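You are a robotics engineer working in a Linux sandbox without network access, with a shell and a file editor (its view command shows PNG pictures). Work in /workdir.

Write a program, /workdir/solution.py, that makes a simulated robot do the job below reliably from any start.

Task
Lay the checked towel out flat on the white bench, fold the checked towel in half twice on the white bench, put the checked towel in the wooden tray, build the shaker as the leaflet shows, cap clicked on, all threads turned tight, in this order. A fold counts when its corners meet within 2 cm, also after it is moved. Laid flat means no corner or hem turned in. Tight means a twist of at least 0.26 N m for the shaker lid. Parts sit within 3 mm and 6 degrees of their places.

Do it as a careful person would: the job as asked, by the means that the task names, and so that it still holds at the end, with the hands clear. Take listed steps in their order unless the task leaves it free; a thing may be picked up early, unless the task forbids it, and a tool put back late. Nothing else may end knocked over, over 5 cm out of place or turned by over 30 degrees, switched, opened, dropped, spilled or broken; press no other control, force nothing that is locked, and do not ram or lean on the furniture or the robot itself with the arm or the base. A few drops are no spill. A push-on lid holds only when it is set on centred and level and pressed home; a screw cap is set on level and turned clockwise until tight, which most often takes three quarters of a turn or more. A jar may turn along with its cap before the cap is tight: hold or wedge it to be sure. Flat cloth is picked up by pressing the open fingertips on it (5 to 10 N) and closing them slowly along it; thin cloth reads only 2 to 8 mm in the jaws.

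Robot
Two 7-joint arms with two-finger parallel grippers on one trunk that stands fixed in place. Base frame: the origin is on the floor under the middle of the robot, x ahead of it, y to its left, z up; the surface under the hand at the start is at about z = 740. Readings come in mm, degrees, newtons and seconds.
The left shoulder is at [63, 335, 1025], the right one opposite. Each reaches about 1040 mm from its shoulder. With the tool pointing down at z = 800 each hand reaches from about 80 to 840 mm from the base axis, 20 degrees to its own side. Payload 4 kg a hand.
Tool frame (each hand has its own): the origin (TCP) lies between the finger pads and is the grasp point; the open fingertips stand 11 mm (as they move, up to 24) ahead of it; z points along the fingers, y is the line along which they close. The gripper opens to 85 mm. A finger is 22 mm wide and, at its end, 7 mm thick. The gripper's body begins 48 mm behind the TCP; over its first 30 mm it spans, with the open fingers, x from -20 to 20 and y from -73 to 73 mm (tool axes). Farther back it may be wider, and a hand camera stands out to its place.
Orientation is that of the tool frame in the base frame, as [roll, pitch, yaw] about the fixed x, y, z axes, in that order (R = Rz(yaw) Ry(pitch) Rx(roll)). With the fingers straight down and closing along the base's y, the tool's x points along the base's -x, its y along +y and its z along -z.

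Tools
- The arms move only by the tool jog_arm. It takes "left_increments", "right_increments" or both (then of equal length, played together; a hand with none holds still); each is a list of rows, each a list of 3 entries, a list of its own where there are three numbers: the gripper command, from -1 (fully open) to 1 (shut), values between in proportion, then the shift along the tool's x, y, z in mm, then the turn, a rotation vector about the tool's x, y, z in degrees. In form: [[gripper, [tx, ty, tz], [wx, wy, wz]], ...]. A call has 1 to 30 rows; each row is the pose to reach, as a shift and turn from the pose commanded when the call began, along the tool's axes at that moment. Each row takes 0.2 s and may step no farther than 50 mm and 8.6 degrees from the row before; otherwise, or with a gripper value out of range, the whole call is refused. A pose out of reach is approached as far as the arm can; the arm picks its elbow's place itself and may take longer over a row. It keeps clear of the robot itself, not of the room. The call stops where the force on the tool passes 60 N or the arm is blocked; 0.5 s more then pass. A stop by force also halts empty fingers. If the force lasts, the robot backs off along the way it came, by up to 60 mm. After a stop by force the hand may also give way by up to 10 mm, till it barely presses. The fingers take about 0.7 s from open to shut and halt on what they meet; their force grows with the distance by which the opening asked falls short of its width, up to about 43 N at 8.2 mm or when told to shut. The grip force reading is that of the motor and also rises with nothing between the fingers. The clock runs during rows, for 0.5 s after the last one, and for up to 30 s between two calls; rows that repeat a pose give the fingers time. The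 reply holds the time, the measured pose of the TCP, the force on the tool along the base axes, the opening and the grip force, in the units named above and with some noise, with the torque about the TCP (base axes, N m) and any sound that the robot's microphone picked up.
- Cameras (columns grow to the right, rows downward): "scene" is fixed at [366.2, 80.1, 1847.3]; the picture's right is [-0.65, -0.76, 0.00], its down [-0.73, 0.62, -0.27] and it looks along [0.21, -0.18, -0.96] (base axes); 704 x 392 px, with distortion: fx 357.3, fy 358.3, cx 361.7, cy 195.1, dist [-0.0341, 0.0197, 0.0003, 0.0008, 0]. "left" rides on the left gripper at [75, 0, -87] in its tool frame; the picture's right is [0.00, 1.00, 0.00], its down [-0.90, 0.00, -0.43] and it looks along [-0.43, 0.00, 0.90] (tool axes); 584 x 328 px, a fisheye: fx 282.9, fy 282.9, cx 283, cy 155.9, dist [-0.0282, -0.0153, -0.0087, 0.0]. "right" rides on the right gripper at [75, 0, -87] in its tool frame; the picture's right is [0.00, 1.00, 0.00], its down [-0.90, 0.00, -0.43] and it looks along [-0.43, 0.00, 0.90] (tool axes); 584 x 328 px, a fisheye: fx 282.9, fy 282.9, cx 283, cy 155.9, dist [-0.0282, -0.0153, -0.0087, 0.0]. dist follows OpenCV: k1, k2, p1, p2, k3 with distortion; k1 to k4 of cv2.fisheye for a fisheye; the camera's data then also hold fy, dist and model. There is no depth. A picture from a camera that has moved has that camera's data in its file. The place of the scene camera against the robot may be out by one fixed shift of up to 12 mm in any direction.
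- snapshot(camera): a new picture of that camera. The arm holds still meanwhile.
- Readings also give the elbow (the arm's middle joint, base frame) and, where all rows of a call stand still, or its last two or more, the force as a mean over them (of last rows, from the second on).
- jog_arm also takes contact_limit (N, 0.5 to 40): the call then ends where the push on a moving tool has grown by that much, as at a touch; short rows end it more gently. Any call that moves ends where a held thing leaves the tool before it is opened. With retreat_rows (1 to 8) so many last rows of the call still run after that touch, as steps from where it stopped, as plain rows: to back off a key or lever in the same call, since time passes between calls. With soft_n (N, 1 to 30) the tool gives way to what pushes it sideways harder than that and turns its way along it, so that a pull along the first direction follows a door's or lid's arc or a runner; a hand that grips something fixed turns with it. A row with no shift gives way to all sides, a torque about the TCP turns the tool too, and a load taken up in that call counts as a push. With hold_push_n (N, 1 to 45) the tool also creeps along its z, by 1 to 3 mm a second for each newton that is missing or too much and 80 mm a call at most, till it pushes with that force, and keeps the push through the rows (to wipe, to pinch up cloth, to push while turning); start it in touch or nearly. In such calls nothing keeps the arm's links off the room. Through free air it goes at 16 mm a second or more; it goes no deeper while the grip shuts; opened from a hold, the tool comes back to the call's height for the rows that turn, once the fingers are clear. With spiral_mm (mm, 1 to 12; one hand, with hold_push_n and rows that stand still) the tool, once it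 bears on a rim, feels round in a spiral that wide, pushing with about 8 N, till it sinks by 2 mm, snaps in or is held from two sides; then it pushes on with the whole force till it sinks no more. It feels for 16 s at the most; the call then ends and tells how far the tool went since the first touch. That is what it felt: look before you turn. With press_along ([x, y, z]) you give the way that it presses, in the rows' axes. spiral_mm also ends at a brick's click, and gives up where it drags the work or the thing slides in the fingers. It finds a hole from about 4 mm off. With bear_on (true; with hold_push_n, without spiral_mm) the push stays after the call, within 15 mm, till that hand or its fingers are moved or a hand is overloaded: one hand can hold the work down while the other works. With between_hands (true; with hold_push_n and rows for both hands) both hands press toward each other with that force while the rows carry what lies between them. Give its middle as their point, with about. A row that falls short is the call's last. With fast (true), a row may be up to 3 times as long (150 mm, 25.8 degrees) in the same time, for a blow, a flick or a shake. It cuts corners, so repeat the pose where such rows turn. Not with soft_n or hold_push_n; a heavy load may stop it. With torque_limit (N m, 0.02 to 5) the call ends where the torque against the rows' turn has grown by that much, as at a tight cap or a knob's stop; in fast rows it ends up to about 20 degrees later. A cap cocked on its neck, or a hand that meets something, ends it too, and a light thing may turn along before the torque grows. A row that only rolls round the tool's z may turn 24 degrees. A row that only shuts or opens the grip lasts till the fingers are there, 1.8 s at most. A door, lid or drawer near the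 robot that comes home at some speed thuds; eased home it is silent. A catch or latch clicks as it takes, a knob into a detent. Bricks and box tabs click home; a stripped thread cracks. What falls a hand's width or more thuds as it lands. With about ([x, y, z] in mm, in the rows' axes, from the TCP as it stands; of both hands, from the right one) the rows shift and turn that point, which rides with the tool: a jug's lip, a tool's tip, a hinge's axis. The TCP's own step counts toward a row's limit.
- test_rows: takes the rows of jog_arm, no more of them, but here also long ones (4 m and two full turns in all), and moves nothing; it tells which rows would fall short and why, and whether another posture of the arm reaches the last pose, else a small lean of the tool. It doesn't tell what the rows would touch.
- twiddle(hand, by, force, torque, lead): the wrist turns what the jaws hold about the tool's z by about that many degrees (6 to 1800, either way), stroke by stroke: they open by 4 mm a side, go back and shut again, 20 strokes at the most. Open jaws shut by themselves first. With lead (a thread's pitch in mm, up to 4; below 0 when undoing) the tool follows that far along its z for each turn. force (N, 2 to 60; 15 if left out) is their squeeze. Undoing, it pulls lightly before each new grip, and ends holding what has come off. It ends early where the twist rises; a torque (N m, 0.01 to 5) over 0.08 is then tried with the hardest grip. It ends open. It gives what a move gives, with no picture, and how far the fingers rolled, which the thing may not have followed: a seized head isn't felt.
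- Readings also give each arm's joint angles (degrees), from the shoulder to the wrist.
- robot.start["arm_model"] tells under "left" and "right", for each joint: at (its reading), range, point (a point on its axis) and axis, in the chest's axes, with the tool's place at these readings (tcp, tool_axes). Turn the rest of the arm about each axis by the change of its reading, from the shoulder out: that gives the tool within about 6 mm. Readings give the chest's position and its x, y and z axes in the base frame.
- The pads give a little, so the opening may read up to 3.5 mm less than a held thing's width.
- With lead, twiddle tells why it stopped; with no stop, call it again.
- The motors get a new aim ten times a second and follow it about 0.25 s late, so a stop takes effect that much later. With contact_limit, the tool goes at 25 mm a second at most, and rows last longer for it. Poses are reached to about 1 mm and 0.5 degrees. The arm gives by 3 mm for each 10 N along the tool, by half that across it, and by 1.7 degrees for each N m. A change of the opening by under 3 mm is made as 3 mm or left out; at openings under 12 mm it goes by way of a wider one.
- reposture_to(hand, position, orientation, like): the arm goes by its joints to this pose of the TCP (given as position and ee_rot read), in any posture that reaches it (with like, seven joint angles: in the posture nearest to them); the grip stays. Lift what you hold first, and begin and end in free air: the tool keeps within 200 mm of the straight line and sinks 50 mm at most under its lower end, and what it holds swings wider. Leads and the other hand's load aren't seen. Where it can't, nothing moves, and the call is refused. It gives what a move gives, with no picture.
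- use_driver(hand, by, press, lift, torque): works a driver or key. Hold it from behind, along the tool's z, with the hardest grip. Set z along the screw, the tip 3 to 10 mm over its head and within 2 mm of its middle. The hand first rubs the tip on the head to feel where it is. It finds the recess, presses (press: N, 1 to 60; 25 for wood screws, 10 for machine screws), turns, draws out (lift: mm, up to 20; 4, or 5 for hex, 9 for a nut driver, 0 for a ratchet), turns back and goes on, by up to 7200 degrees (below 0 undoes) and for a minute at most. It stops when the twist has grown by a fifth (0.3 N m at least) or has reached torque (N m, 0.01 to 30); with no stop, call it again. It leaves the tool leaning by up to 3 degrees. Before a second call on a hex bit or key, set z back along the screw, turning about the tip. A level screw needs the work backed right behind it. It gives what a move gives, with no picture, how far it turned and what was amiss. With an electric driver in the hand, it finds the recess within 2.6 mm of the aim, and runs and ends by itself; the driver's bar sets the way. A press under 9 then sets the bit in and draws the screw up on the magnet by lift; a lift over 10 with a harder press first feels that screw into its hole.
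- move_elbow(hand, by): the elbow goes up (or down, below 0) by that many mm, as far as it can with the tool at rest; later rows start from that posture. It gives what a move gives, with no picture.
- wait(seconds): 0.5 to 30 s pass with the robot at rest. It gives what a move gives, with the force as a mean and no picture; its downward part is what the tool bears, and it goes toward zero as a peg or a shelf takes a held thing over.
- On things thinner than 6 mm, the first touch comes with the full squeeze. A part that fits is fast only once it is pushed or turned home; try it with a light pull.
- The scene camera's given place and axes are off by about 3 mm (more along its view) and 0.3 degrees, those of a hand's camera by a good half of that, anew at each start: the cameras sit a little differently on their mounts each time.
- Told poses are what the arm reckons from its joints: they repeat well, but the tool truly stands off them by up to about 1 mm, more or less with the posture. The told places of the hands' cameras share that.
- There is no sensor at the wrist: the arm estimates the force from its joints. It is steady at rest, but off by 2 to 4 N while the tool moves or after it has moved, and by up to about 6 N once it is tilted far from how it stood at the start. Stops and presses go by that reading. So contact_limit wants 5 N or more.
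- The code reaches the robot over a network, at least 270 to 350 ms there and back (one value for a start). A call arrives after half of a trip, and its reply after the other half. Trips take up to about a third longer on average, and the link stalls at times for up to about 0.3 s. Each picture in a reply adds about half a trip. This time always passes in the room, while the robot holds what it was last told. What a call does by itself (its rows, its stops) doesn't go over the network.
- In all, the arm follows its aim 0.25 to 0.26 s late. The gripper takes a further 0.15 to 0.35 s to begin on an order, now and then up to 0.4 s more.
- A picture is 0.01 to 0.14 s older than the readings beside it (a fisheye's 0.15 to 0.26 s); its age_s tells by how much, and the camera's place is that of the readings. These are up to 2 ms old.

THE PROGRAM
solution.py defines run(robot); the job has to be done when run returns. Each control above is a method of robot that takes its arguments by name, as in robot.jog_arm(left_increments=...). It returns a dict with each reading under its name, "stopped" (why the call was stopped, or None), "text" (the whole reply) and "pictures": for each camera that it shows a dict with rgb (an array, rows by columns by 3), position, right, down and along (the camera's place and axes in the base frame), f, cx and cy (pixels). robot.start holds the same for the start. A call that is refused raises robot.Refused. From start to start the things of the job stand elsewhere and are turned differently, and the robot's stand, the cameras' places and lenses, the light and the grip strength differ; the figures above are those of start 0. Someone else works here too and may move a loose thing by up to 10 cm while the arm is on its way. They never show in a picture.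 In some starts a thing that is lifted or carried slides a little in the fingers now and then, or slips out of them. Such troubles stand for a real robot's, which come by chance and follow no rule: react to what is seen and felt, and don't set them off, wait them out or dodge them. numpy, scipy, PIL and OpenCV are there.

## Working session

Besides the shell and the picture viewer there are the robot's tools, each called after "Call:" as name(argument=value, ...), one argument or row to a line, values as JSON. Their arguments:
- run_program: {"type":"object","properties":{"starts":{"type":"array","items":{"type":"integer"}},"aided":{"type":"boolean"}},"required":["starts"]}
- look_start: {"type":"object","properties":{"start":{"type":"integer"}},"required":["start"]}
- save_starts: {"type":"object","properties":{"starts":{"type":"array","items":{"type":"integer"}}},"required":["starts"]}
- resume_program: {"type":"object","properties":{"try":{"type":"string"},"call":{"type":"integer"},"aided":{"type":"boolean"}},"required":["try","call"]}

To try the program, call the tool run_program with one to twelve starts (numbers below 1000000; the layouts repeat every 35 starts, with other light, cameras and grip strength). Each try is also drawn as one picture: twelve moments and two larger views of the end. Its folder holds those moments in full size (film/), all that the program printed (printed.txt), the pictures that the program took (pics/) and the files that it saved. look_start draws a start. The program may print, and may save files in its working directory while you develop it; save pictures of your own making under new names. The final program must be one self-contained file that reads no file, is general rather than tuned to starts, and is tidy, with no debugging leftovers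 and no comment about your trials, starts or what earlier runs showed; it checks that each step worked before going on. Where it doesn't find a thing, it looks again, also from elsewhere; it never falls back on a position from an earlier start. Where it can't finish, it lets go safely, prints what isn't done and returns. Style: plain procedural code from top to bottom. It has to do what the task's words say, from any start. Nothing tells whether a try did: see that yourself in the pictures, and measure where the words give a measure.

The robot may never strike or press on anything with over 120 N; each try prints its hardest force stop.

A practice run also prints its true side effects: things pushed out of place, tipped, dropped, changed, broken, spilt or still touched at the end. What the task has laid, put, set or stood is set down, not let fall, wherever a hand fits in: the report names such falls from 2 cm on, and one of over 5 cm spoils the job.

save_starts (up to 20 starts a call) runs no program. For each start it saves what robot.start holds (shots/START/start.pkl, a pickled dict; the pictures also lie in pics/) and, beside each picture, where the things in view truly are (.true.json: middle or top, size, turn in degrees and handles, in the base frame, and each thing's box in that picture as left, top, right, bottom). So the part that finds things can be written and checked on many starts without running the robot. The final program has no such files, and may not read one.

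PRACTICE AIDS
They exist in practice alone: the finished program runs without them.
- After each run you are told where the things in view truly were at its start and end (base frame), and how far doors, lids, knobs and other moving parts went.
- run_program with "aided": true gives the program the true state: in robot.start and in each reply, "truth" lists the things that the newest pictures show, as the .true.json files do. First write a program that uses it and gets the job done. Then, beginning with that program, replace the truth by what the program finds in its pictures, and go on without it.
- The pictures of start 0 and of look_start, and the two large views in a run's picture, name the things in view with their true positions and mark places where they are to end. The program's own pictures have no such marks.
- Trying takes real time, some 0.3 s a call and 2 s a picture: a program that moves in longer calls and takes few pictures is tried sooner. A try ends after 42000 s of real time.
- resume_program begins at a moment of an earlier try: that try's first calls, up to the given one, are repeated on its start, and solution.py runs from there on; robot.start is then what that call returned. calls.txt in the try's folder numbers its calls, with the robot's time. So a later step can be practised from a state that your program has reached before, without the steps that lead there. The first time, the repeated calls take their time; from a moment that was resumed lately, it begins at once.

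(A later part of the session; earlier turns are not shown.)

Call:
run_program(
  starts=[17,20,10,14,23,30,21,18,9,2,32,25],
  aided=true,
)

```text
start 17: the program ran to its end; ended at 251 s after 113 calls; force stops 0; side effects: none; picture: runs/034_start17/film.png
truly, at the start (base frame, mm): checked towel middle [454.0, -220.0, 743.0], its own corners [[247.0, -57.0, 744.0], [486.0, -229.0, 743.0], [623.0, -398.0, 741.0], [388.0, -203.0, 742.0]], 57% lying open; white bench top [580.0, 110.0, 740.0], turned -90.0 degrees; linen tray top [469.0, 131.0, 746.0], turned -78.0 degrees; shaker bottle middle [495.0, -505.0, 823.0], turned -90.0 degrees; wire mixing ball middle [315.0, -424.0, 768.0], turned -90.0 degrees; strainer middle [596.0, -502.0, 759.0], turned -90.0 degrees; carry ring middle [404.0, -509.0, 752.0], turned -90.0 degrees; shaker lid middle [307.0, -508.0, 767.0], turned -90.0 degrees; spout cap middle [628.0, -424.0, 750.0], turned -145.0 degrees; grey draining board middle [405.0, -467.0, 746.0], turned -90.0 degrees; wooden tray middle [469.0, 131.0, 752.0], turned -78.0 degrees
truly, at the end (base frame, mm): checked towel middle [339.0, -173.0, 746.0], its own corners [[382.0, -91.0, 755.0], [219.0, -314.0, 741.0], [215.0, -316.0, 743.0], [440.0, -143.0, 761.0]], 40% lying open; white bench top [580.0, 110.0, 740.0], turned -90.0 degrees; linen tray top [469.0, 131.0, 746.0], turned -78.0 degrees; shaker bottle middle [495.0, -505.0, 823.0], turned -90.0 degrees; wire mixing ball middle [315.0, -424.0, 768.0], turned -90.0 degrees; strainer middle [596.0, -502.0, 759.0], turned -90.0 degrees; carry ring middle [404.0, -509.0, 752.0], turned -90.0 degrees; shaker lid middle [307.0, -508.0, 767.0], turned -90.0 degrees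; spout cap middle [628.0, -424.0, 750.0], turned -145.0 degrees; wooden tray middle [469.0, 131.0, 752.0], turned -78.0 degrees; shaker leaflet middle [785.0, -276.0, 873.0], turned -92.0 degrees; grey draining board middle [405.0, -467.0, 746.0], turned -90.0 degrees
TROUBLE the fingers did not catch the end of the fold
The left hand could not be drawn back.

start 20: the program ran to its end; ended at 237 s after 103 calls; force stops 0; side effects: none; picture: runs/034_start20/film.png
truly, at the start (base frame, mm): checked towel middle [454.0, -170.0, 743.0], its own corners [[247.0, -7.0, 744.0], [486.0, -179.0, 743.0], [623.0, -348.0, 741.0], [388.0, -153.0, 742.0]], 57% lying open; white bench top [580.0, 160.0, 740.0], turned -90.0 degrees; linen tray top [465.0, 153.0, 746.0], turned -93.0 degrees; shaker bottle middle [637.0, -453.0, 815.0], turned 126.0 degrees; wire mixing ball middle [359.0, -403.0, 767.0], turned -75.0 degrees; strainer middle [398.0, -375.0, 767.0], turned -94.0 degrees; carry ring middle [390.0, -458.0, 752.0], turned -94.0 degrees; shaker lid middle [245.0, -492.0, 763.0], turned 131.0 degrees; spout cap middle [268.0, -394.0, 758.0], turned 14.0 degrees; grey draining board middle [395.0, -416.0, 746.0], turned -94.0 degrees; wooden tray middle [465.0, 153.0, 752.0], turned -93.0 degrees; shaker leaflet middle [762.0, -171.0, 873.0], turned -93.0 degrees
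truly, at the end (base frame, mm): checked towel middle [343.0, -117.0, 745.0], its own corners [[384.0, 0.0, 754.0], [233.0, -268.0, 754.0], [235.0, -274.0, 755.0], [429.0, -37.0, 757.0]], 37% lying open; white bench top [580.0, 160.0, 740.0], turned -90.0 degrees; linen tray top [465.0, 153.0, 746.0], turned -93.0 degrees; shaker bottle middle [637.0, -453.0, 815.0], turned 126.0 degrees; wire mixing ball middle [359.0, -403.0, 767.0], turned -75.0 degrees; strainer middle [398.0, -375.0, 767.0], turned -94.0 degrees; carry ring middle [390.0, -458.0, 752.0], turned -94.0 degrees; shaker lid middle [245.0, -492.0, 763.0], turned 131.0 degrees; spout cap middle [268.0, -394.0, 758.0], turned 14.0 degrees; wooden tray middle [465.0, 153.0, 752.0], turned -93.0 degrees; shaker leaflet middle [762.0, -171.0, 873.0], turned -93.0 degrees; grey draining board middle [395.0, -416.0, 746.0], turned -94.0 degrees
TROUBLE the fingers did not catch the end of the fold

start 10: the program ran to its end; ended at 338 s after 146 calls; force stops 0; side effects: none; picture: runs/034_start10/film.png
truly, at the start (base frame, mm): checked towel middle [504.0, -120.0, 743.0], its own corners [[297.0, 43.0, 744.0], [536.0, -129.0, 743.0], [673.0, -298.0, 741.0], [438.0, -103.0, 742.0]], 57% lying open; white bench top [630.0, 210.0, 740.0], turned -90.0 degrees; linen tray top [560.0, 210.0, 746.0], turned -70.0 degrees; shaker bottle middle [569.0, -399.0, 823.0], turned 139.0 degrees; wire mixing ball middle [370.0, -318.0, 768.0], turned -90.0 degrees; strainer middle [460.0, -318.0, 767.0], turned -90.0 degrees; carry ring middle [458.0, -402.0, 752.0], turned -90.0 degrees; shaker lid middle [322.0, -447.0, 763.0], turned -115.0 degrees; spout cap middle [647.0,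 -356.0, 750.0], turned 178.0 degrees; wooden tray middle [560.0, 210.0, 752.0], turned -70.0 degrees; grey draining board middle [460.0, -360.0, 746.0], turned -90.0 degrees; shaker leaflet middle [829.0, -195.0, 873.0], turned -81.0 degrees
truly, at the end (base frame, mm): checked towel middle [536.0, 249.0, 750.0], its own corners [[454.0, 148.0, 755.0], [452.0, 153.0, 747.0], [452.0, 152.0, 749.0], [457.0, 140.0, 750.0]], 28% lying open; white bench top [630.0, 210.0, 740.0], turned -90.0 degrees; linen tray top [548.0, 250.0, 746.0], turned -70.0 degrees; shaker bottle middle [569.0, -399.0, 823.0], turned 139.0 degrees; wire mixing ball middle [370.0, -318.0, 768.0], turned -90.0 degrees; strainer middle [460.0, -318.0, 767.0], turned -90.0 degrees; carry ring middle [458.0, -402.0, 752.0], turned -90.0 degrees; shaker lid middle [322.0, -447.0, 763.0], turned -115.0 degrees; spout cap middle [647.0, -356.0, 750.0], turned 178.0 degrees; wooden tray middle [548.0, 250.0, 752.0], turned -70.0 degrees; grey draining board middle [460.0, -360.0, 746.0], turned -90.0 degrees; pink t-shirt middle [471.0, 483.0, 773.0], its own corners (two of the hem, then the upper outer ends) [[466.0, 485.0, 768.0], [470.0, 457.0, 741.0], [489.0, 532.0, 741.0], [515.0, 384.0, 741.0]], the middle of its top edge [543.0, 473.0, 742.0], 18% lying open; shaker leaflet middle [829.0, -195.0, 873.0], turned -81.0 degrees

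start 14: the program ran to its end; ended at 346 s after 147 calls; force stops 0; side effects: checked towel is still touched; picture: runs/034_start14/film.png
truly, at the start (base frame, mm): checked towel middle [504.0, -120.0, 743.0], its own corners [[297.0, 43.0, 744.0], [536.0, -129.0, 743.0], [673.0, -298.0, 741.0], [438.0, -103.0, 742.0]], 57% lying open; white bench top [630.0, 210.0, 740.0], turned -90.0 degrees; linen tray top [490.0, 222.0, 746.0], turned -84.0 degrees; shaker bottle middle [681.0, -453.0, 815.0], turned 141.0 degrees; wire mixing ball middle [370.0, -318.0, 768.0], turned -90.0 degrees; strainer middle [460.0, -318.0, 767.0], turned -90.0 degrees; carry ring middle [693.0, -360.0, 744.0], turned 85.0 degrees; shaker lid middle [309.0, -379.0, 764.0], turned -1.0 degrees; spout cap middle [363.0, -466.0, 750.0], turned 48.0 degrees; wooden tray middle [490.0, 222.0, 752.0], turned -84.0 degrees; grey draining board middle [460.0, -360.0, 746.0], turned -90.0 degrees
truly, at the end (base frame, mm): checked towel middle [638.0, 257.0, 940.0], its own corners [[659.0, 187.0, 1056.0], [640.0, 194.0, 1041.0], [652.0, 191.0, 1040.0], [666.0, 178.0, 1041.0]], 8% lying open; white bench top [630.0, 210.0, 740.0], turned -90.0 degrees; linen tray top [490.0, 222.0, 746.0], turned -84.0 degrees; shaker bottle middle [681.0, -453.0, 815.0], turned 141.0 degrees; wire mixing ball middle [370.0, -318.0, 768.0], turned -90.0 degrees; strainer middle [460.0, -318.0, 767.0], turned -90.0 degrees; carry ring middle [693.0, -360.0, 744.0], turned 85.0 degrees; shaker lid middle [309.0, -379.0, 764.0], turned -1.0 degrees; spout cap middle [363.0, -466.0, 750.0], turned 48.0 degrees; grey draining board middle [460.0, -360.0, 746.0], turned -90.0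 degrees; wooden tray middle [490.0, 222.0, 752.0], turned -84.0 degrees; shaker leaflet middle [861.0, -235.0, 873.0], turned -88.0 degrees; pink t-shirt middle [471.0, 483.0, 773.0], its own corners (two of the hem, then the upper outer ends) [[466.0, 485.0, 768.0], [470.0, 457.0, 741.0], [489.0, 532.0, 741.0], [515.0, 384.0, 741.0]], the middle of its top edge [543.0, 473.0, 742.0], 18% lying open

start 23: the program ran to its end; ended at 306 s after 126 calls; force stops 0; side effects: none; picture: runs/034_start23/film.png
truly, at the start (base frame, mm): checked towel middle [554.0, -220.0, 743.0], its own corners [[347.0, -57.0, 744.0], [586.0, -229.0, 743.0], [723.0, -398.0, 741.0], [488.0, -203.0, 742.0]], 57% lying open; white bench top [680.0, 110.0, 740.0], turned -90.0 degrees; linen tray top [622.0, 133.0, 746.0], turned -85.0 degrees; shaker bottle middle [633.0, -518.0, 823.0], turned -33.0 degrees; wire mixing ball middle [420.0, -418.0, 768.0], turned -90.0 degrees; strainer middle [510.0, -418.0, 767.0], turned -90.0 degrees; carry ring middle [529.0, -534.0, 752.0], turned -139.0 degrees; shaker lid middle [416.0, -530.0, 767.0], turned -168.0 degrees; spout cap middle [348.0, -431.0, 750.0], turned -140.0 degrees; grey draining board middle [510.0, -460.0, 746.0], turned -90.0 degrees; wooden tray middle [622.0, 133.0, 752.0], turned -85.0 degrees
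truly, at the end (base frame, mm): checked towel middle [606.0, 136.0, 754.0], its own corners [[507.0, 54.0, 751.0], [501.0, 68.0, 747.0], [503.0, 62.0, 748.0], [513.0, 49.0, 749.0]], 25% lying open; white bench top [680.0, 110.0, 740.0], turned -90.0 degrees; linen tray top [622.0, 133.0, 746.0], turned -85.0 degrees; shaker bottle middle [633.0, -518.0, 823.0], turned -33.0 degrees; wire mixing ball middle [420.0, -418.0, 768.0], turned -90.0 degrees; strainer middle [510.0, -418.0, 767.0], turned -90.0 degrees; carry ring middle [529.0, -534.0, 752.0], turned -139.0 degrees; shaker lid middle [416.0, -530.0, 767.0], turned -168.0 degrees; spout cap middle [348.0, -431.0, 750.0], turned -140.0 degrees; wooden tray middle [622.0, 133.0, 752.0], turned -85.0 degrees; grey draining board middle [510.0, -460.0, 746.0], turned -90.0 degrees; pink t-shirt middle [521.0, 383.0, 773.0], its own corners (two of the hem, then the upper outer ends) [[516.0, 385.0, 768.0], [520.0, 357.0, 741.0], [539.0, 432.0, 741.0], [565.0, 284.0, 741.0]], the middle of its top edge [593.0, 373.0, 742.0], 18% lying open; shaker leaflet middle [909.0, -329.0, 873.0], turned -91.0 degrees

start 30: the program ran to its end; ended at 273 s after 127 calls; force stops 0; side effects: none; picture: runs/034_start30/film.png
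truly, at the start (base frame, mm): checked towel middle [454.0, -120.0, 743.0], its own corners [[247.0, 43.0, 744.0], [486.0, -129.0, 743.0], [623.0, -298.0, 741.0], [388.0, -103.0, 742.0]], 57% lying open; white bench top [580.0, 210.0, 740.0], turned -90.0 degrees; linen tray top [418.0, 215.0, 746.0], turned -101.0 degrees; shaker bottle middle [499.0, -418.0, 823.0], turned -95.0 degrees; wire mixing ball middle [321.0, -233.0, 759.0], turned -136.0 degrees; strainer middle [584.0, -320.0, 759.0], turned -178.0 degrees; carry ring middle [415.0, -433.0, 752.0], turned -176.0 degrees; shaker lid middle [312.0, -402.0, 767.0], turned -90.0 degrees; spout cap middle [394.0, -337.0, 758.0], turned 34.0 degrees; grey draining board middle [410.0, -360.0, 746.0], turned -90.0 degrees; wooden tray middle [418.0, 215.0, 752.0], turned -101.0 degrees; shaker leaflet middle [756.0, -185.0, 873.0], turned -90.0 degrees
truly, at the end (base frame, mm): checked towel middle [345.0, -54.0, 748.0], its own corners [[362.0, 85.0, 756.0], [213.0, -172.0, 741.0], [215.0, -184.0, 742.0], [345.0, 72.0, 756.0]], 38% lying open; white bench top [580.0, 210.0, 740.0], turned -90.0 degrees; linen tray top [418.0, 215.0, 746.0], turned -101.0 degrees; shaker bottle middle [499.0, -418.0, 823.0], turned -95.0 degrees; wire mixing ball middle [449.0, -305.0, 767.0], turned -136.0 degrees; strainer middle [584.0, -320.0, 759.0], turned -178.0 degrees; carry ring middle [415.0, -433.0, 752.0], turned -176.0 degrees; shaker lid middle [312.0, -402.0, 767.0], turned -90.0 degrees; spout cap middle [394.0, -337.0, 758.0], turned 34.0 degrees; wooden tray middle [418.0, 215.0, 752.0], turned -101.0 degrees; shaker leaflet middle [756.0, -185.0, 873.0], turned -90.0 degrees; grey draining board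 middle [410.0, -360.0, 746.0], turned -90.0 degrees
TROUBLE the fingers did not catch the end of the fold

start 21: the program ran to its end; ended at 325 s after 138 calls; force stops 0; side effects: none; picture: runs/034_start21/film.png
truly, at the start (base frame, mm): checked towel middle [554.0, -170.0, 743.0], its own corners [[347.0, -7.0, 744.0], [586.0, -179.0, 743.0], [723.0, -348.0, 741.0], [488.0, -153.0, 742.0]], 57% lying open; white bench top [680.0, 160.0, 740.0], turned -90.0 degrees; linen tray top [576.0, 113.0, 746.0], turned -93.0 degrees; shaker bottle middle [696.0, -445.0, 815.0], turned -160.0 degrees; wire mixing ball middle [454.0, -475.0, 767.0], turned 165.0 degrees; strainer middle [489.0, -384.0, 767.0], turned -89.0 degrees; carry ring middle [381.0, -471.0, 752.0], turned -3.0 degrees; shaker lid middle [591.0, -458.0, 767.0], turned -96.0 degrees; spout cap middle [518.0, -518.0, 754.0], turned -173.0 degrees; grey draining board middle [490.0, -426.0, 746.0], turned -89.0 degrees; wooden tray middle [576.0, 113.0, 752.0], turned -93.0 degrees
truly, at the end (base frame, mm): checked towel middle [572.0, 144.0, 750.0], its own corners [[451.0, 92.0, 753.0], [453.0, 95.0, 748.0], [454.0, 91.0, 749.0], [456.0, 86.0, 750.0]], 27% lying open; white bench top [680.0, 160.0, 740.0], turned -90.0 degrees; linen tray top [578.0, 152.0, 746.0], turned -93.0 degrees; shaker bottle middle [696.0, -445.0, 815.0], turned -160.0 degrees; wire mixing ball middle [454.0, -475.0, 767.0], turned 165.0 degrees; strainer middle [489.0, -384.0, 767.0], turned -89.0 degrees; carry ring middle [381.0, -471.0, 752.0], turned -3.0 degrees; shaker lid middle [591.0, -458.0, 767.0], turned -96.0 degrees; spout cap middle [518.0, -518.0, 754.0], turned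 -173.0 degrees; wooden tray middle [578.0, 152.0, 752.0], turned -93.0 degrees; grey draining board middle [490.0, -426.0, 746.0], turned -89.0 degrees; shaker leaflet middle [882.0, -268.0, 873.0], turned -98.0 degrees; pink t-shirt middle [521.0, 433.0, 773.0], its own corners (two of the hem, then the upper outer ends) [[516.0, 435.0, 768.0], [520.0, 407.0, 741.0], [539.0, 482.0, 741.0], [565.0, 334.0, 741.0]], the middle of its top edge [593.0, 423.0, 742.0], 18% lying open

start 18: the program ran to its end; ended at 339 s after 129 calls; force stops 0; side effects: none; picture: runs/034_start18/film.png
truly, at the start (base frame, mm): checked towel middle [604.0, -70.0, 743.0], its own corners [[397.0, 93.0, 744.0], [636.0, -79.0, 743.0], [773.0, -248.0, 741.0], [538.0, -53.0, 742.0]], 57% lying open; white bench top [730.0, 260.0, 740.0], turned -90.0 degrees; linen tray top [584.0, 286.0, 746.0], turned -75.0 degrees; shaker bottle middle [748.0, -337.0, 815.0], turned -87.0 degrees; wire mixing ball middle [468.0, -169.0, 759.0], turned 126.0 degrees; strainer middle [562.0, -280.0, 767.0], turned -90.0 degrees; carry ring middle [591.0, -378.0, 752.0], turned -31.0 degrees; shaker lid middle [450.0, -410.0, 764.0], turned 130.0 degrees; spout cap middle [647.0, -280.0, 758.0], turned -90.0 degrees; grey draining board middle [562.0, -322.0, 746.0], turned -90.0 degrees; wooden tray middle [584.0, 286.0, 752.0], turned -75.0 degrees
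truly, at the end (base frame, mm): checked towel middle [473.0, -40.0, 739.0], its own corners [[368.0, 114.0, 687.0], [354.0, -193.0, 701.0], [408.0, -198.0, 742.0], [403.0, 115.0, 743.0]], 51% lying open; white bench top [730.0, 260.0, 740.0], turned -90.0 degrees; linen tray top [584.0, 286.0, 746.0], turned -75.0 degrees; shaker bottle middle [751.0, -337.0, 815.0], turned -89.0 degrees; wire mixing ball middle [798.0, -262.0, 759.0], turned 93.0 degrees; strainer middle [559.0, -280.0, 767.0], turned -90.0 degrees; carry ring middle [588.0, -378.0, 752.0], turned -30.0 degrees; shaker lid middle [448.0, -413.0, 764.0], turned 130.0 degrees; spout cap middle [644.0, -280.0, 758.0], turned -90.0 degrees; wooden tray middle [584.0, 286.0, 752.0], turned -75.0 degrees; shaker leaflet middle [937.0, -141.0, 873.0], turned -84.0 degrees; grey draining board middle [559.0, -322.0, 746.0], turned -90.0 degrees
TROUBLE the fingers did not catch the two corners

start 9: the program ran to its end; ended at 281 s after 125 calls; force stops 0; side effects: none; picture: runs/034_start9/film.png
truly, at the start (base frame, mm): checked towel middle [504.0, -220.0, 743.0], its own corners [[297.0, -57.0, 744.0], [536.0, -229.0, 743.0], [673.0, -398.0, 741.0], [438.0, -203.0, 742.0]], 57% lying open; white bench top [630.0, 110.0, 740.0], turned -90.0 degrees; linen tray top [483.0, 143.0, 746.0], turned -94.0 degrees; shaker bottle middle [601.0, -507.0, 823.0], turned 33.0 degrees; wire mixing ball middle [379.0, -415.0, 768.0], turned -90.0 degrees; strainer middle [469.0, -415.0, 767.0], turned -90.0 degrees; carry ring middle [468.0, -499.0, 752.0], turned -90.0 degrees; shaker lid middle [371.0, -499.0, 767.0], turned -90.0 degrees; spout cap middle [554.0, -415.0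, 758.0], turned -90.0 degrees; wooden tray middle [483.0, 143.0, 752.0], turned -94.0 degrees; grey draining board middle [469.0, -457.0, 746.0], turned -90.0 degrees; shaker leaflet middle [805.0, -263.0, 873.0], turned -89.0 degrees
truly, at the end (base frame, mm): checked towel middle [477.0, 138.0, 750.0], its own corners [[356.0, 91.0, 752.0], [357.0, 93.0, 747.0], [358.0, 94.0, 749.0], [361.0, 77.0, 749.0]], 27% lying open; white bench top [630.0, 110.0, 740.0], turned -90.0 degrees; linen tray top [483.0, 143.0, 746.0], turned -94.0 degrees; shaker bottle middle [601.0, -507.0, 823.0], turned 33.0 degrees; wire mixing ball middle [379.0, -415.0, 768.0], turned -90.0 degrees; strainer middle [469.0, -415.0, 767.0], turned -90.0 degrees; carry ring middle [468.0, -499.0, 752.0], turned -90.0 degrees; shaker lid middle [371.0, -499.0, 767.0], turned -90.0 degrees; spout cap middle [554.0, -415.0, 758.0], turned -90.0 degrees; wooden tray middle [483.0, 143.0, 752.0], turned -94.0 degrees; grey draining board middle [469.0, -457.0, 746.0], turned -90.0 degrees; shaker leaflet middle [805.0, -263.0, 873.0], turned -89.0 degrees; pink t-shirt middle [471.0, 383.0, 773.0], its own corners (two of the hem, then the upper outer ends) [[466.0, 385.0, 768.0], [470.0, 357.0, 741.0], [489.0, 432.0, 741.0], [515.0, 284.0, 741.0]], the middle of its top edge [543.0, 373.0, 742.0], 18% lying open

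start 2: the program ran to its end; ended at 316 s after 124 calls; force stops 0; side effects: none; picture: runs/034_start2/film.png
truly, at the start (base frame, mm): checked towel middle [604.0, -220.0, 743.0], its own corners [[397.0, -57.0, 744.0], [636.0, -229.0, 743.0], [773.0, -398.0, 741.0], [538.0, -203.0, 742.0]], 57% lying open; white bench top [730.0, 110.0, 740.0], turned -90.0 degrees; linen tray top [698.0, 138.0, 746.0], turned -99.0 degrees; shaker bottle middle [668.0, -516.0, 823.0], turned -124.0 degrees; wire mixing ball middle [470.0, -418.0, 768.0], turned -90.0 degrees; strainer middle [560.0, -418.0, 767.0], turned -90.0 degrees; carry ring middle [558.0, -502.0, 752.0], turned -90.0 degrees; shaker lid middle [427.0, -483.0, 767.0], turned -173.0 degrees; spout cap middle [472.0, -562.0, 750.0], turned -161.0 degrees; wooden tray middle [698.0, 138.0, 752.0], turned -99.0 degrees; grey draining board middle [560.0, -460.0, 746.0], turned -90.0 degrees
truly, at the end (base frame, mm): checked towel middle [533.0, -186.0, 744.0], its own corners [[659.0, -21.0, 741.0], [657.0, -328.0, 748.0], [558.0, -355.0, 741.0], [590.0, -54.0, 741.0]], 58% lying open; white bench top [730.0, 110.0, 740.0], turned -90.0 degrees; linen tray top [698.0, 138.0, 746.0], turned -99.0 degrees; shaker bottle middle [668.0, -516.0, 823.0], turned -124.0 degrees; wire mixing ball middle [470.0, -418.0, 768.0], turned -90.0 degrees; strainer middle [560.0, -418.0, 767.0], turned -90.0 degrees; carry ring middle [558.0, -502.0, 752.0], turned -90.0 degrees; shaker lid middle [427.0, -483.0, 767.0], turned -173.0 degrees; spout cap middle [472.0, -562.0, 750.0], turned -161.0 degrees; grey draining board middle [560.0, -460.0, 746.0], turned -90.0 degrees; wooden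 tray middle [698.0, 138.0, 752.0], turned -99.0 degrees; shaker leaflet middle [943.0, -322.0, 873.0], turned -91.0 degrees
TROUBLE the towel would not lie flat

start 32: the program ran to its end; ended at 349 s after 139 calls; force stops 0; side effects: none; picture: runs/034_start32/film.png
truly, at the start (base frame, mm): checked towel middle [604.0, -70.0, 743.0], its own corners [[397.0, 93.0, 744.0], [636.0, -79.0, 743.0], [773.0, -248.0, 741.0], [538.0, -53.0, 742.0]], 57% lying open; white bench top [730.0, 260.0, 740.0], turned -90.0 degrees; linen tray top [579.0, 275.0, 746.0], turned -90.0 degrees; shaker bottle middle [646.0, -355.0, 823.0], turned -89.0 degrees; wire mixing ball middle [764.0, -311.0, 759.0], turned -144.0 degrees; strainer middle [554.0, -277.0, 767.0], turned -89.0 degrees; carry ring middle [525.0, -375.0, 752.0], turned -179.0 degrees; shaker lid middle [419.0, -389.0, 764.0], turned 117.0 degrees; spout cap middle [494.0, -285.0, 758.0], turned -5.0 degrees; grey draining board middle [555.0, -319.0, 746.0], turned -89.0 degrees; wooden tray middle [579.0, 275.0, 752.0], turned -90.0 degrees
truly, at the end (base frame, mm): checked towel middle [531.0, -30.0, 745.0], its own corners [[412.0, -86.0, 745.0], [421.0, -95.0, 741.0], [423.0, -96.0, 743.0], [425.0, -106.0, 744.0]], 26% lying open; white bench top [730.0, 260.0, 740.0], turned -90.0 degrees; linen tray top [579.0, 275.0, 746.0], turned -90.0 degrees; shaker bottle middle [646.0, -355.0, 823.0], turned -89.0 degrees; wire mixing ball middle [764.0, -311.0, 759.0], turned -144.0 degrees; strainer middle [554.0, -277.0, 767.0], turned -89.0 degrees; carry ring middle [525.0, -375.0, 752.0], turned -179.0 degrees; shaker lid middle [419.0, -389.0, 764.0], turned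 117.0 degrees; spout cap middle [494.0, -285.0, 758.0], turned -5.0 degrees; wooden tray middle [579.0, 275.0, 752.0], turned -90.0 degrees; grey draining board middle [555.0, -319.0, 746.0], turned -89.0 degrees; pink t-shirt middle [571.0, 533.0, 773.0], its own corners (two of the hem, then the upper outer ends) [[566.0, 534.0, 768.0], [570.0, 507.0, 741.0], [589.0, 582.0, 741.0], [615.0, 434.0, 741.0]], the middle of its top edge [643.0, 523.0, 742.0], 18% lying open; shaker leaflet middle [942.0, -125.0, 873.0], turned -90.0 degrees

start 25: the program ran to its end; ended at 292 s after 132 calls; force stops 0; side effects: none; picture: runs/034_start25/film.png
truly, at the start (base frame, mm): checked towel middle [604.0, -170.0, 743.0], its own corners [[397.0, -7.0, 744.0], [636.0, -179.0, 743.0], [773.0, -348.0, 741.0], [538.0, -153.0, 742.0]], 57% lying open; white bench top [730.0, 160.0, 740.0], turned -90.0 degrees; linen tray top [691.0, 117.0, 746.0], turned -90.0 degrees; shaker bottle middle [661.0, -399.0, 823.0], turned -93.0 degrees; wire mixing ball middle [474.0, -396.0, 767.0], turned 52.0 degrees; strainer middle [560.0, -368.0, 767.0], turned -90.0 degrees; carry ring middle [558.0, -452.0, 752.0], turned -90.0 degrees; shaker lid middle [435.0, -493.0, 764.0], turned -42.0 degrees; spout cap middle [767.0, -429.0, 750.0], turned 146.0 degrees; grey draining board middle [560.0, -410.0, 746.0], turned -90.0 degrees
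truly, at the end (base frame, mm): checked towel middle [704.0, 143.0, 753.0], its own corners [[590.0, 94.0, 755.0], [591.0, 86.0, 747.0], [584.0, 88.0, 748.0], [596.0, 96.0, 750.0]], 27% lying open; white bench top [730.0, 160.0, 740.0], turned -90.0 degrees; linen tray top [691.0, 156.0, 746.0], turned -91.0 degrees; shaker bottle middle [661.0, -399.0, 823.0], turned -93.0 degrees; wire mixing ball middle [474.0, -396.0, 767.0], turned 52.0 degrees; strainer middle [560.0, -368.0, 767.0], turned -90.0 degrees; carry ring middle [558.0, -452.0, 752.0], turned -90.0 degrees; shaker lid middle [435.0, -493.0, 764.0], turned -42.0 degrees; spout cap middle [767.0, -429.0, 750.0], turned 146.0 degrees; wooden tray middle [691.0, 156.0, 752.0], turned -91.0 degrees; grey draining board middle [560.0, -410.0, 746.0], turned -90.0 degrees; shaker leaflet middle [934.0, -297.0, 873.0], turned -94.0 degrees; pink t-shirt middle [571.0, 433.0, 773.0], its own corners (two of the hem, then the upper outer ends) [[566.0, 434.0, 768.0], [570.0, 407.0, 741.0], [589.0, 482.0, 741.0], [615.0, 334.0, 741.0]], the middle of its top edge [643.0, 423.0, 742.0], 18% lying open
```

```bash
cd /workdir && for s in 17 20 10 14 23 30 21 18 9 2 32 25; do echo "== $s"; grep -E ">> (variant|scoop|overhang|rod end|rows|STEP|packet|in tray|short)|TROUBLE|!! (flat|deepest|CAP|EXC)" runs/034_start$s/log.txt | cut -c1-150; done
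```

```text
== 17
    >> variant 17 {'TOWEL_ONLY': True, 'CAP': 345, 'LIFT': 100}
    >> STEP laying the towel flat 0.0
    >> rows [8 8 8 8 4 2 0 0 0 0 0] [34 36 34 32 24 20 34 34]
    >> rows [8 8 8 8 8 8 8 8 8 8 8] [26 34 34 32 20 22 14 18]
    >> STEP the first fold 112.4
    >> rows [8 8 8 8 8 8 3 0]
    >> STEP the second fold 140.9
    >> overhang 2.4
    >> rod end moved [-25.  12.]
    >> scoop 1.2
    >> rod end moved [-30.  15.]
    >> scoop 0.0
    >> rod end moved [-36.  19.]
    >> scoop 0.0
    >> rod end moved [-38.  24.]
    >> scoop 0.9
    !! TROUBLE the fingers did not catch the end of the fold ['dev_run', 'fold_along', 'take_left_side']
    >> STEP end 251.0
== 20
    >> variant 20 {'TOWEL_ONLY': True, 'CAP': 345, 'LIFT': 80}
    >> STEP laying the towel flat 0.0
    >> rows [8 8 8 8 7 2 0 0 0 0 0] [34 34 34 32 34 38 34 34]
    >> rows [8 8 8 8 8 8 8 8 8 8 2] [30 34 36 34 34  8 30 22]
    >> STEP the first fold 89.7
    >> rows [8 8 8 8 8 7 0 0]
    >> STEP the second fold 119.8
    >> overhang 2.4
    >> rod end moved [-30.  12.]
    >> scoop 0.0
    >> rod end moved [-34.  18.]
    >> scoop 0.0
    >> rod end moved [-27. -12.]
    >> scoop 0.0
    >> rod end moved [-38.  37.]
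    >> scoop 0.0
    !! TROUBLE the fingers did not catch the end of the fold ['dev_run', 'fold_along', 'take_left_side']
    >> STEP end 236.8
== 10
    >> variant 10 {'TOWEL_ONLY': True, 'CAP': 345, 'LIFT': 55}
    >> STEP laying the towel flat 0.0
    >> rows [8 8 8 8 6 4 2 0 0 0 0] [32 34 32 26 34 38 36 34]
    >> rows [8 8 8 8 8 8 8 8 8 8 0] [24 30 32 30 34  8 28 30]
    >> STEP the first fold 131.5
    >> rows [8 8 8 8 8 7 0 0]
    >> STEP the second fold 160.7
    >> overhang 2.3
    >> rod end moved [-14.  12.]
    >> rod end moved [ 1. -1.]
    >> rod end moved [-0.  0.]
    >> scoop 2.9
    >> packet [4 4 4 4 4 0 0 0]
    >> STEP putting the towel in the tray 265.4
    >> packet [4 4 4 4 0 0 0 0]
    >> short 20
    >> packet [1 4 4 4 4 0 0 0]
    >> short 2
    >> overhang 4.3
    >> in tray [2. 5.]
    >> STEP end 337.1
== 14
    >> variant 14 {'TOWEL_ONLY': True, 'CAP': 345, 'LIFT': 100}
    >> STEP laying the towel flat 0.0
    >> rows [6 8 8 8 7 5 2 0 0 0 0] [34 24 14  8  8 14 14 14]
    >> rows [6 8 8 8 8 8 8 8 8 8 8] [16  8  8  8 10  8  8  8]
    >> rows [8 8 8 8 8 8 2 0 0 0 0] [34 36 36 34 32 30 18 16]
    >> rows [8 8 7 7 8 8 8 8 8 7 7] [16 32 36 26 14 18 18 26]
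    >> STEP the first fold 174.1
    >> rows [8 8 8 8 8 8 0 0]
    >> STEP the second fold 205.1
    >> overhang 2.8
    >> rod end moved [-28.  15.]
    >> scoop 2.0
    >> packet [2 4 4 4 4 4 0 0]
    >> STEP putting the towel in the tray 286.6
    >> packet [0 0 0 0 0 0 0 0]
    >> overhang 3.2
    >> packet [0 0 0 0 0 0 0 0]
    >> overhang 4.8
    !! CAP
== 23
    >> variant 23 {'TOWEL_ONLY': True, 'CAP': 345, 'LIFT': 80}
    >> STEP laying the towel flat 0.0
    >> rows [8 8 8 8 4 4 2 0 0 0 0] [32 34 34 32 34 36 34 32]
    >> rows [8 8 8 8 8 8 8 8 8 8 8] [30 32 32 32 36  8 28 30]
    >> STEP the first fold 124.5
    >> rows [8 8 8 8 8 8 0 0]
    >> STEP the second fold 153.7
    >> overhang 3.1
    >> rod end moved [-13.  12.]
    >> scoop 2.9
    >> packet [1 3 4 4 4 0 0 0]
    >> STEP putting the towel in the tray 237.2
    >> packet [2 3 4 3 0 0 0 0]
    >> short 15
    >> packet [2 3 4 3 0 0 0 0]
    >> short 1
    >> overhang 5.5
    >> in tray [-8. -1.]
    >> STEP end 305.3
== 30
    >> variant 30 {'TOWEL_ONLY': True, 'CAP': 345, 'LIFT': 55}
    >> STEP laying the towel flat 0.0
    >> rows [8 8 8 8 5 2 0 0 0 0 0] [32 34 34 32 34 36 36 34]
    >> rows [8 8 8 8 8 8 8 8 8 8 0] [28 32 34 32 36  8 32 30]
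    >> STEP the first fold 132.7
    >> rows [8 8 8 8 8 8 0 0]
    >> STEP the second fold 162.9
    >> overhang 2.9
    >> rod end moved [-36.  12.]
    >> scoop 0.0
    >> rod end moved [-35.  16.]
    >> scoop 0.0
    >> rod end moved [-36.  22.]
    >> scoop 0.0
    >> rod end moved [-39.  30.]
    >> scoop 0.0
    !! TROUBLE the fingers did not catch the end of the fold ['dev_run', 'fold_along', 'take_left_side']
    >> STEP end 273.2
== 21
    >> variant 21 {'TOWEL_ONLY': True, 'CAP': 345, 'LIFT': 100}
    >> STEP laying the towel flat 0.0
    >> rows [8 8 8 8 6 2 0 0 0 0 0] [34 36 36  8 34 34 36 34]
    >> rows [8 8 8 8 8 8 8 8 8 8 8] [18  8 36 34 30 22 18 32]
    >> STEP the first fold 131.4
    >> rows [8 8 8 8 8 8 0 0]
    >> STEP the second fold 163.0
    >> overhang 2.7
    >> rod end moved [-7. 10.]
    >> rod end moved [ 0. -1.]
    >> scoop 3.6
    >> packet [4 4 4 4 4 0 0 0]
    >> STEP putting the towel in the tray 262.7
    >> packet [1 4 4 4 4 4 0 0]
    >> short 10
    >> packet [1 4 4 4 4 3 0 0]
    >> short -1
    >> overhang 4.5
    >> in tray [  1. -12.]
    >> STEP end 324.4
== 18
    >> variant 18 {'TOWEL_ONLY': True, 'CAP': 345, 'LIFT': 80}
    >> STEP laying the towel flat 0.0
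    >> rows [8 8 8 8 6 1 0 0 0 0 0] [32 32 34 32 34 36 34 34]
    >> rows [8 8 8 8 8 8 8 8 8 8 8] [20 28 16 10 32 30  8 10]
    >> rows [8 8 8 8 8 8 5 0 0 0 0] [12 12 12 14 16 16 10 10]
    >> rows [8 8 8 8 8 8 8 8 8 8 0] [38 40 40 40 44 44 16 34]
    >> STEP the first fold 224.7
    >> rows [8 8 8 8 8 0 0 0]
    >> STEP the second fold 255.4
    >> overhang 1.4
    >> overhang 1.4
    >> overhang 1.4
    >> overhang 1.1
    !! TROUBLE the fingers did not catch the two corners ['dev_run', 'fold_along', 'take_left_side']
    >> STEP end 338.6
== 9
    >> variant 9 {'TOWEL_ONLY': True, 'CAP': 345, 'LIFT': 55}
    >> STEP laying the towel flat 0.0
    >> rows [8 8 8 8 6 1 0 0 0 0 0] [34 34 34 34 34 36 36 34]
    >> rows [8 8 8 8 8 8 8 8 8 8 0] [18 34 36 34 34 36 32 22]
    >> STEP the first fold 103.4
    >> rows [8 8 8 8 8 8 1 0]
    >> STEP the second fold 135.0
    >> overhang 2.0
    >> rod end moved [-4.  5.]
    >> scoop 3.1
    >> packet [4 4 4 4 4 0 0 0]
    >> STEP putting the towel in the tray 219.0
    >> packet [3 4 4 4 4 0 0 0]
    >> short 10
    >> packet [1 3 4 4 4 4 0 0]
    >> short 0
    >> overhang 4.7
    >> in tray [ 9. -4.]
    >> STEP end 280.7
== 2
    >> variant 2 {'TOWEL_ONLY': True, 'CAP': 345, 'LIFT': 100, 'RELAY': 2}
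    >> STEP laying the towel flat 0.0
    >> rows [8 8 8 8 6 2 0 0 0 0 0] [34 32 32 32 34 36 34 32]
    >> rows [8 8 8 8 8 8 8 8 8 8 8] [26 30 32 30 36  8 32 22]
    >> rows [8 8 8 8 8 8 1 0 0 0 0] [12 12 12 16 30 36 34 34]
    >> rows [7 8 8 8 8 8 8 8 8 8 8] [ 8  8  8  8 16 28 24 30]
    >> rows [8 8 8 8 8 8 2 0 0 0 0] [10 12 10 12 14 14 14 14]
    !! flat step failed
    >> rows [8 8 8 8 8 8 0 0 0 0 0] [36 36 36 36 38 38 34 32]
    >> rows [6 8 8 8 8 8 8 8 8 8 8] [8 8 8 8 8 8 8 8]
    >> rows [8 8 8 8 8 7 5 0 0 0 0] [ 8 12 12 14  8 16 10 10]
    !! TROUBLE the towel would not lie flat ['dev_run', 'spread_towel', 'lay_flat']
    >> STEP end 316.2
== 32
    >> variant 32 {'TOWEL_ONLY': True, 'CAP': 345, 'LIFT': 80, 'RELAY': 2}
    >> STEP laying the towel flat 0.0
    >> rows [8 8 8 8 3 0 0 0 0 0 0] [32 34 36 34 32 34 36 32]
    >> rows [8 8 8 8 8 8 8 8 8 8 8] [30 34 36 34 34 36 34 28]
    >> rows [8 8 8 8 8 8 0 0 0 0 0] [32 34 36 32 24 20 12 26]
    >> rows [8 8 8 8 8 8 8 8 8 8 8] [16 34 36 34 32 34 32 26]
    >> STEP the first fold 201.4
    >> rows [7 8 8 8 8 8 1 0]
    >> STEP the second fold 231.9
    >> overhang 2.5
    >> rod end moved [-10.   2.]
    >> scoop 6.5
    >> rod end moved [-8. 12.]
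    >> scoop 4.3
    >> packet [3 3 3 3 3 0 0 0]
    >> STEP putting the towel in the tray 339.5
    !! CAP
== 25
    >> variant 25 {'TOWEL_ONLY': True, 'CAP': 345, 'LIFT': 55}
    >> STEP laying the towel flat 0.0
    >> rows [8 8 8 8 3 1 0 0 0 0 0] [34 34 36 34 34 36 34 32]
    >> rows [8 8 8 8 8 8 8 8 8 8 8] [24 34 38 36 32 34 30 30]
    >> STEP the first fold 116.6
    >> rows [8 8 8 8 8 8 1 0]
    >> STEP the second fold 145.8
    >> overhang 2.0
    >> rod end moved [-7.  5.]
    >> scoop 2.8
    >> packet [4 4 4 4 4 0 0 0]
    >> STEP putting the towel in the tray 224.1
    >> packet [0 0 0 0 0 0 0 0]
    >> overhang 4.4
    >> in tray [38. -8.]
    >> STEP end 290.8
```

```bash
cd /workdir && cat /tmp/a4.py; cat /tmp/c1.py; cat /tmp/c2.py
```

```text
import sys;sys.path.insert(0,'/workdir')
from ov2 import *
n=int(sys.argv[1]);tags=sys.argv[2].split(',');ims=[]
for r in runs(n):
    if st(r) not in map(int,sys.argv[3].split(',')): continue
    S=shots(r)
    for t in tags:
        k=[d for d in S if d['tag']==t.split(':')[0] and (':' not in t or d['cam']==t.split(':')[1])]
        if not k: ims.append(np.zeros((200,300,3),np.uint8));continue
        im=cv2.imread(k[-1]['f']);im=cv2.resize(im,None,fx=.75,fy=.75,interpolation=cv2.INTER_AREA);cv2.putText(im,f'{st(r)} {t}',(2,14),0,.5,(255,0,255),1);ims.append(im)
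sheet(ims,len(tags))
import sys;sys.path.insert(0,'/workdir')
from ov2 import *
ims=[]
for n in map(int,sys.argv[1:]):
  for r in runs(n):
    L=open(r+'/log.txt').read().split('\n')
    k=[i for i,l in enumerate(L) if 'snap left' in l and 'f2 top' in l]
    c=[l for l in L if '>> corners' in l]
    if not k or not c: continue
    P={h:np.array(json.loads(re.search(r' %s (\[.*?\])'%h,[x for x in L[:k[0]] if re.match(r'\d+ t \S+ %s '%h,x)][-1])[1])) for h in 'lr'}
    v=[np.array(list(map(float,re.findall(r'-?\d+\.',x)))) for x in (c[0],c[-1])]
    g=[l.split()[-1] for l in L if '>> scoop' in l]
    print(n,st(r),g,'near dy',(P['l'][1]-v[0][1]).round(),'far dy',(P['r'][1]-v[0][3]).round(),'z',P['l'][2]-764,P['r'][2]-764,'span',(P['r']-P['l'])[0].round(),'slid',v[1]-v[0])
    S=[d for d in shots(r) if d['tag'] in('packet','f2 open','f2 done','f2') and d['cam']=='right']
    if S:
        d=S[0];ims.append(ortho([d],[(v[1][0]+v[1][2])/2,(v[1][1]+v[1][3])/2+80],150,747,1.1,label=f'{n}/{st(r)} {g[-1]} dy{(P["r"][1]-v[0][3]).round()} {d["tag"]}'))
sheet(ims,6)
import sys;sys.path.insert(0,'/workdir')
from ov2 import *
ims=[]
for n in map(int,sys.argv[2:]):
  for r in runs(n):
    g=[l.split()[-1] for l in open(r+'/log.txt') if '>> scoop' in l]
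    S=[d for d in shots(r) if d['tag']==sys.argv[1] and d['cam']=='right']
    if S:
        d=S[0];p=loadpic(d['f']);cx=int(p['cx']);im=cv2.imread(d['f'])[140:325,cx-42:cx+42]
        im=np.uint8(255*(im/255.)**.6)
        im=cv2.resize(im,None,fx=2.4,fy=2.4,interpolation=cv2.INTER_CUBIC);cv2.putText(im,f'{n}/{st(r)} {g[-1]}',(2,14),0,.5,(255,0,255),1);ims.append(im)
sheet(ims,9)
```

```bash
cd /workdir; python3 /tmp/a4.py 34 "c shut,rod,scoop,scooped" 17,20,30,14,23,9,25 && echo ok
```

```text
ok
```

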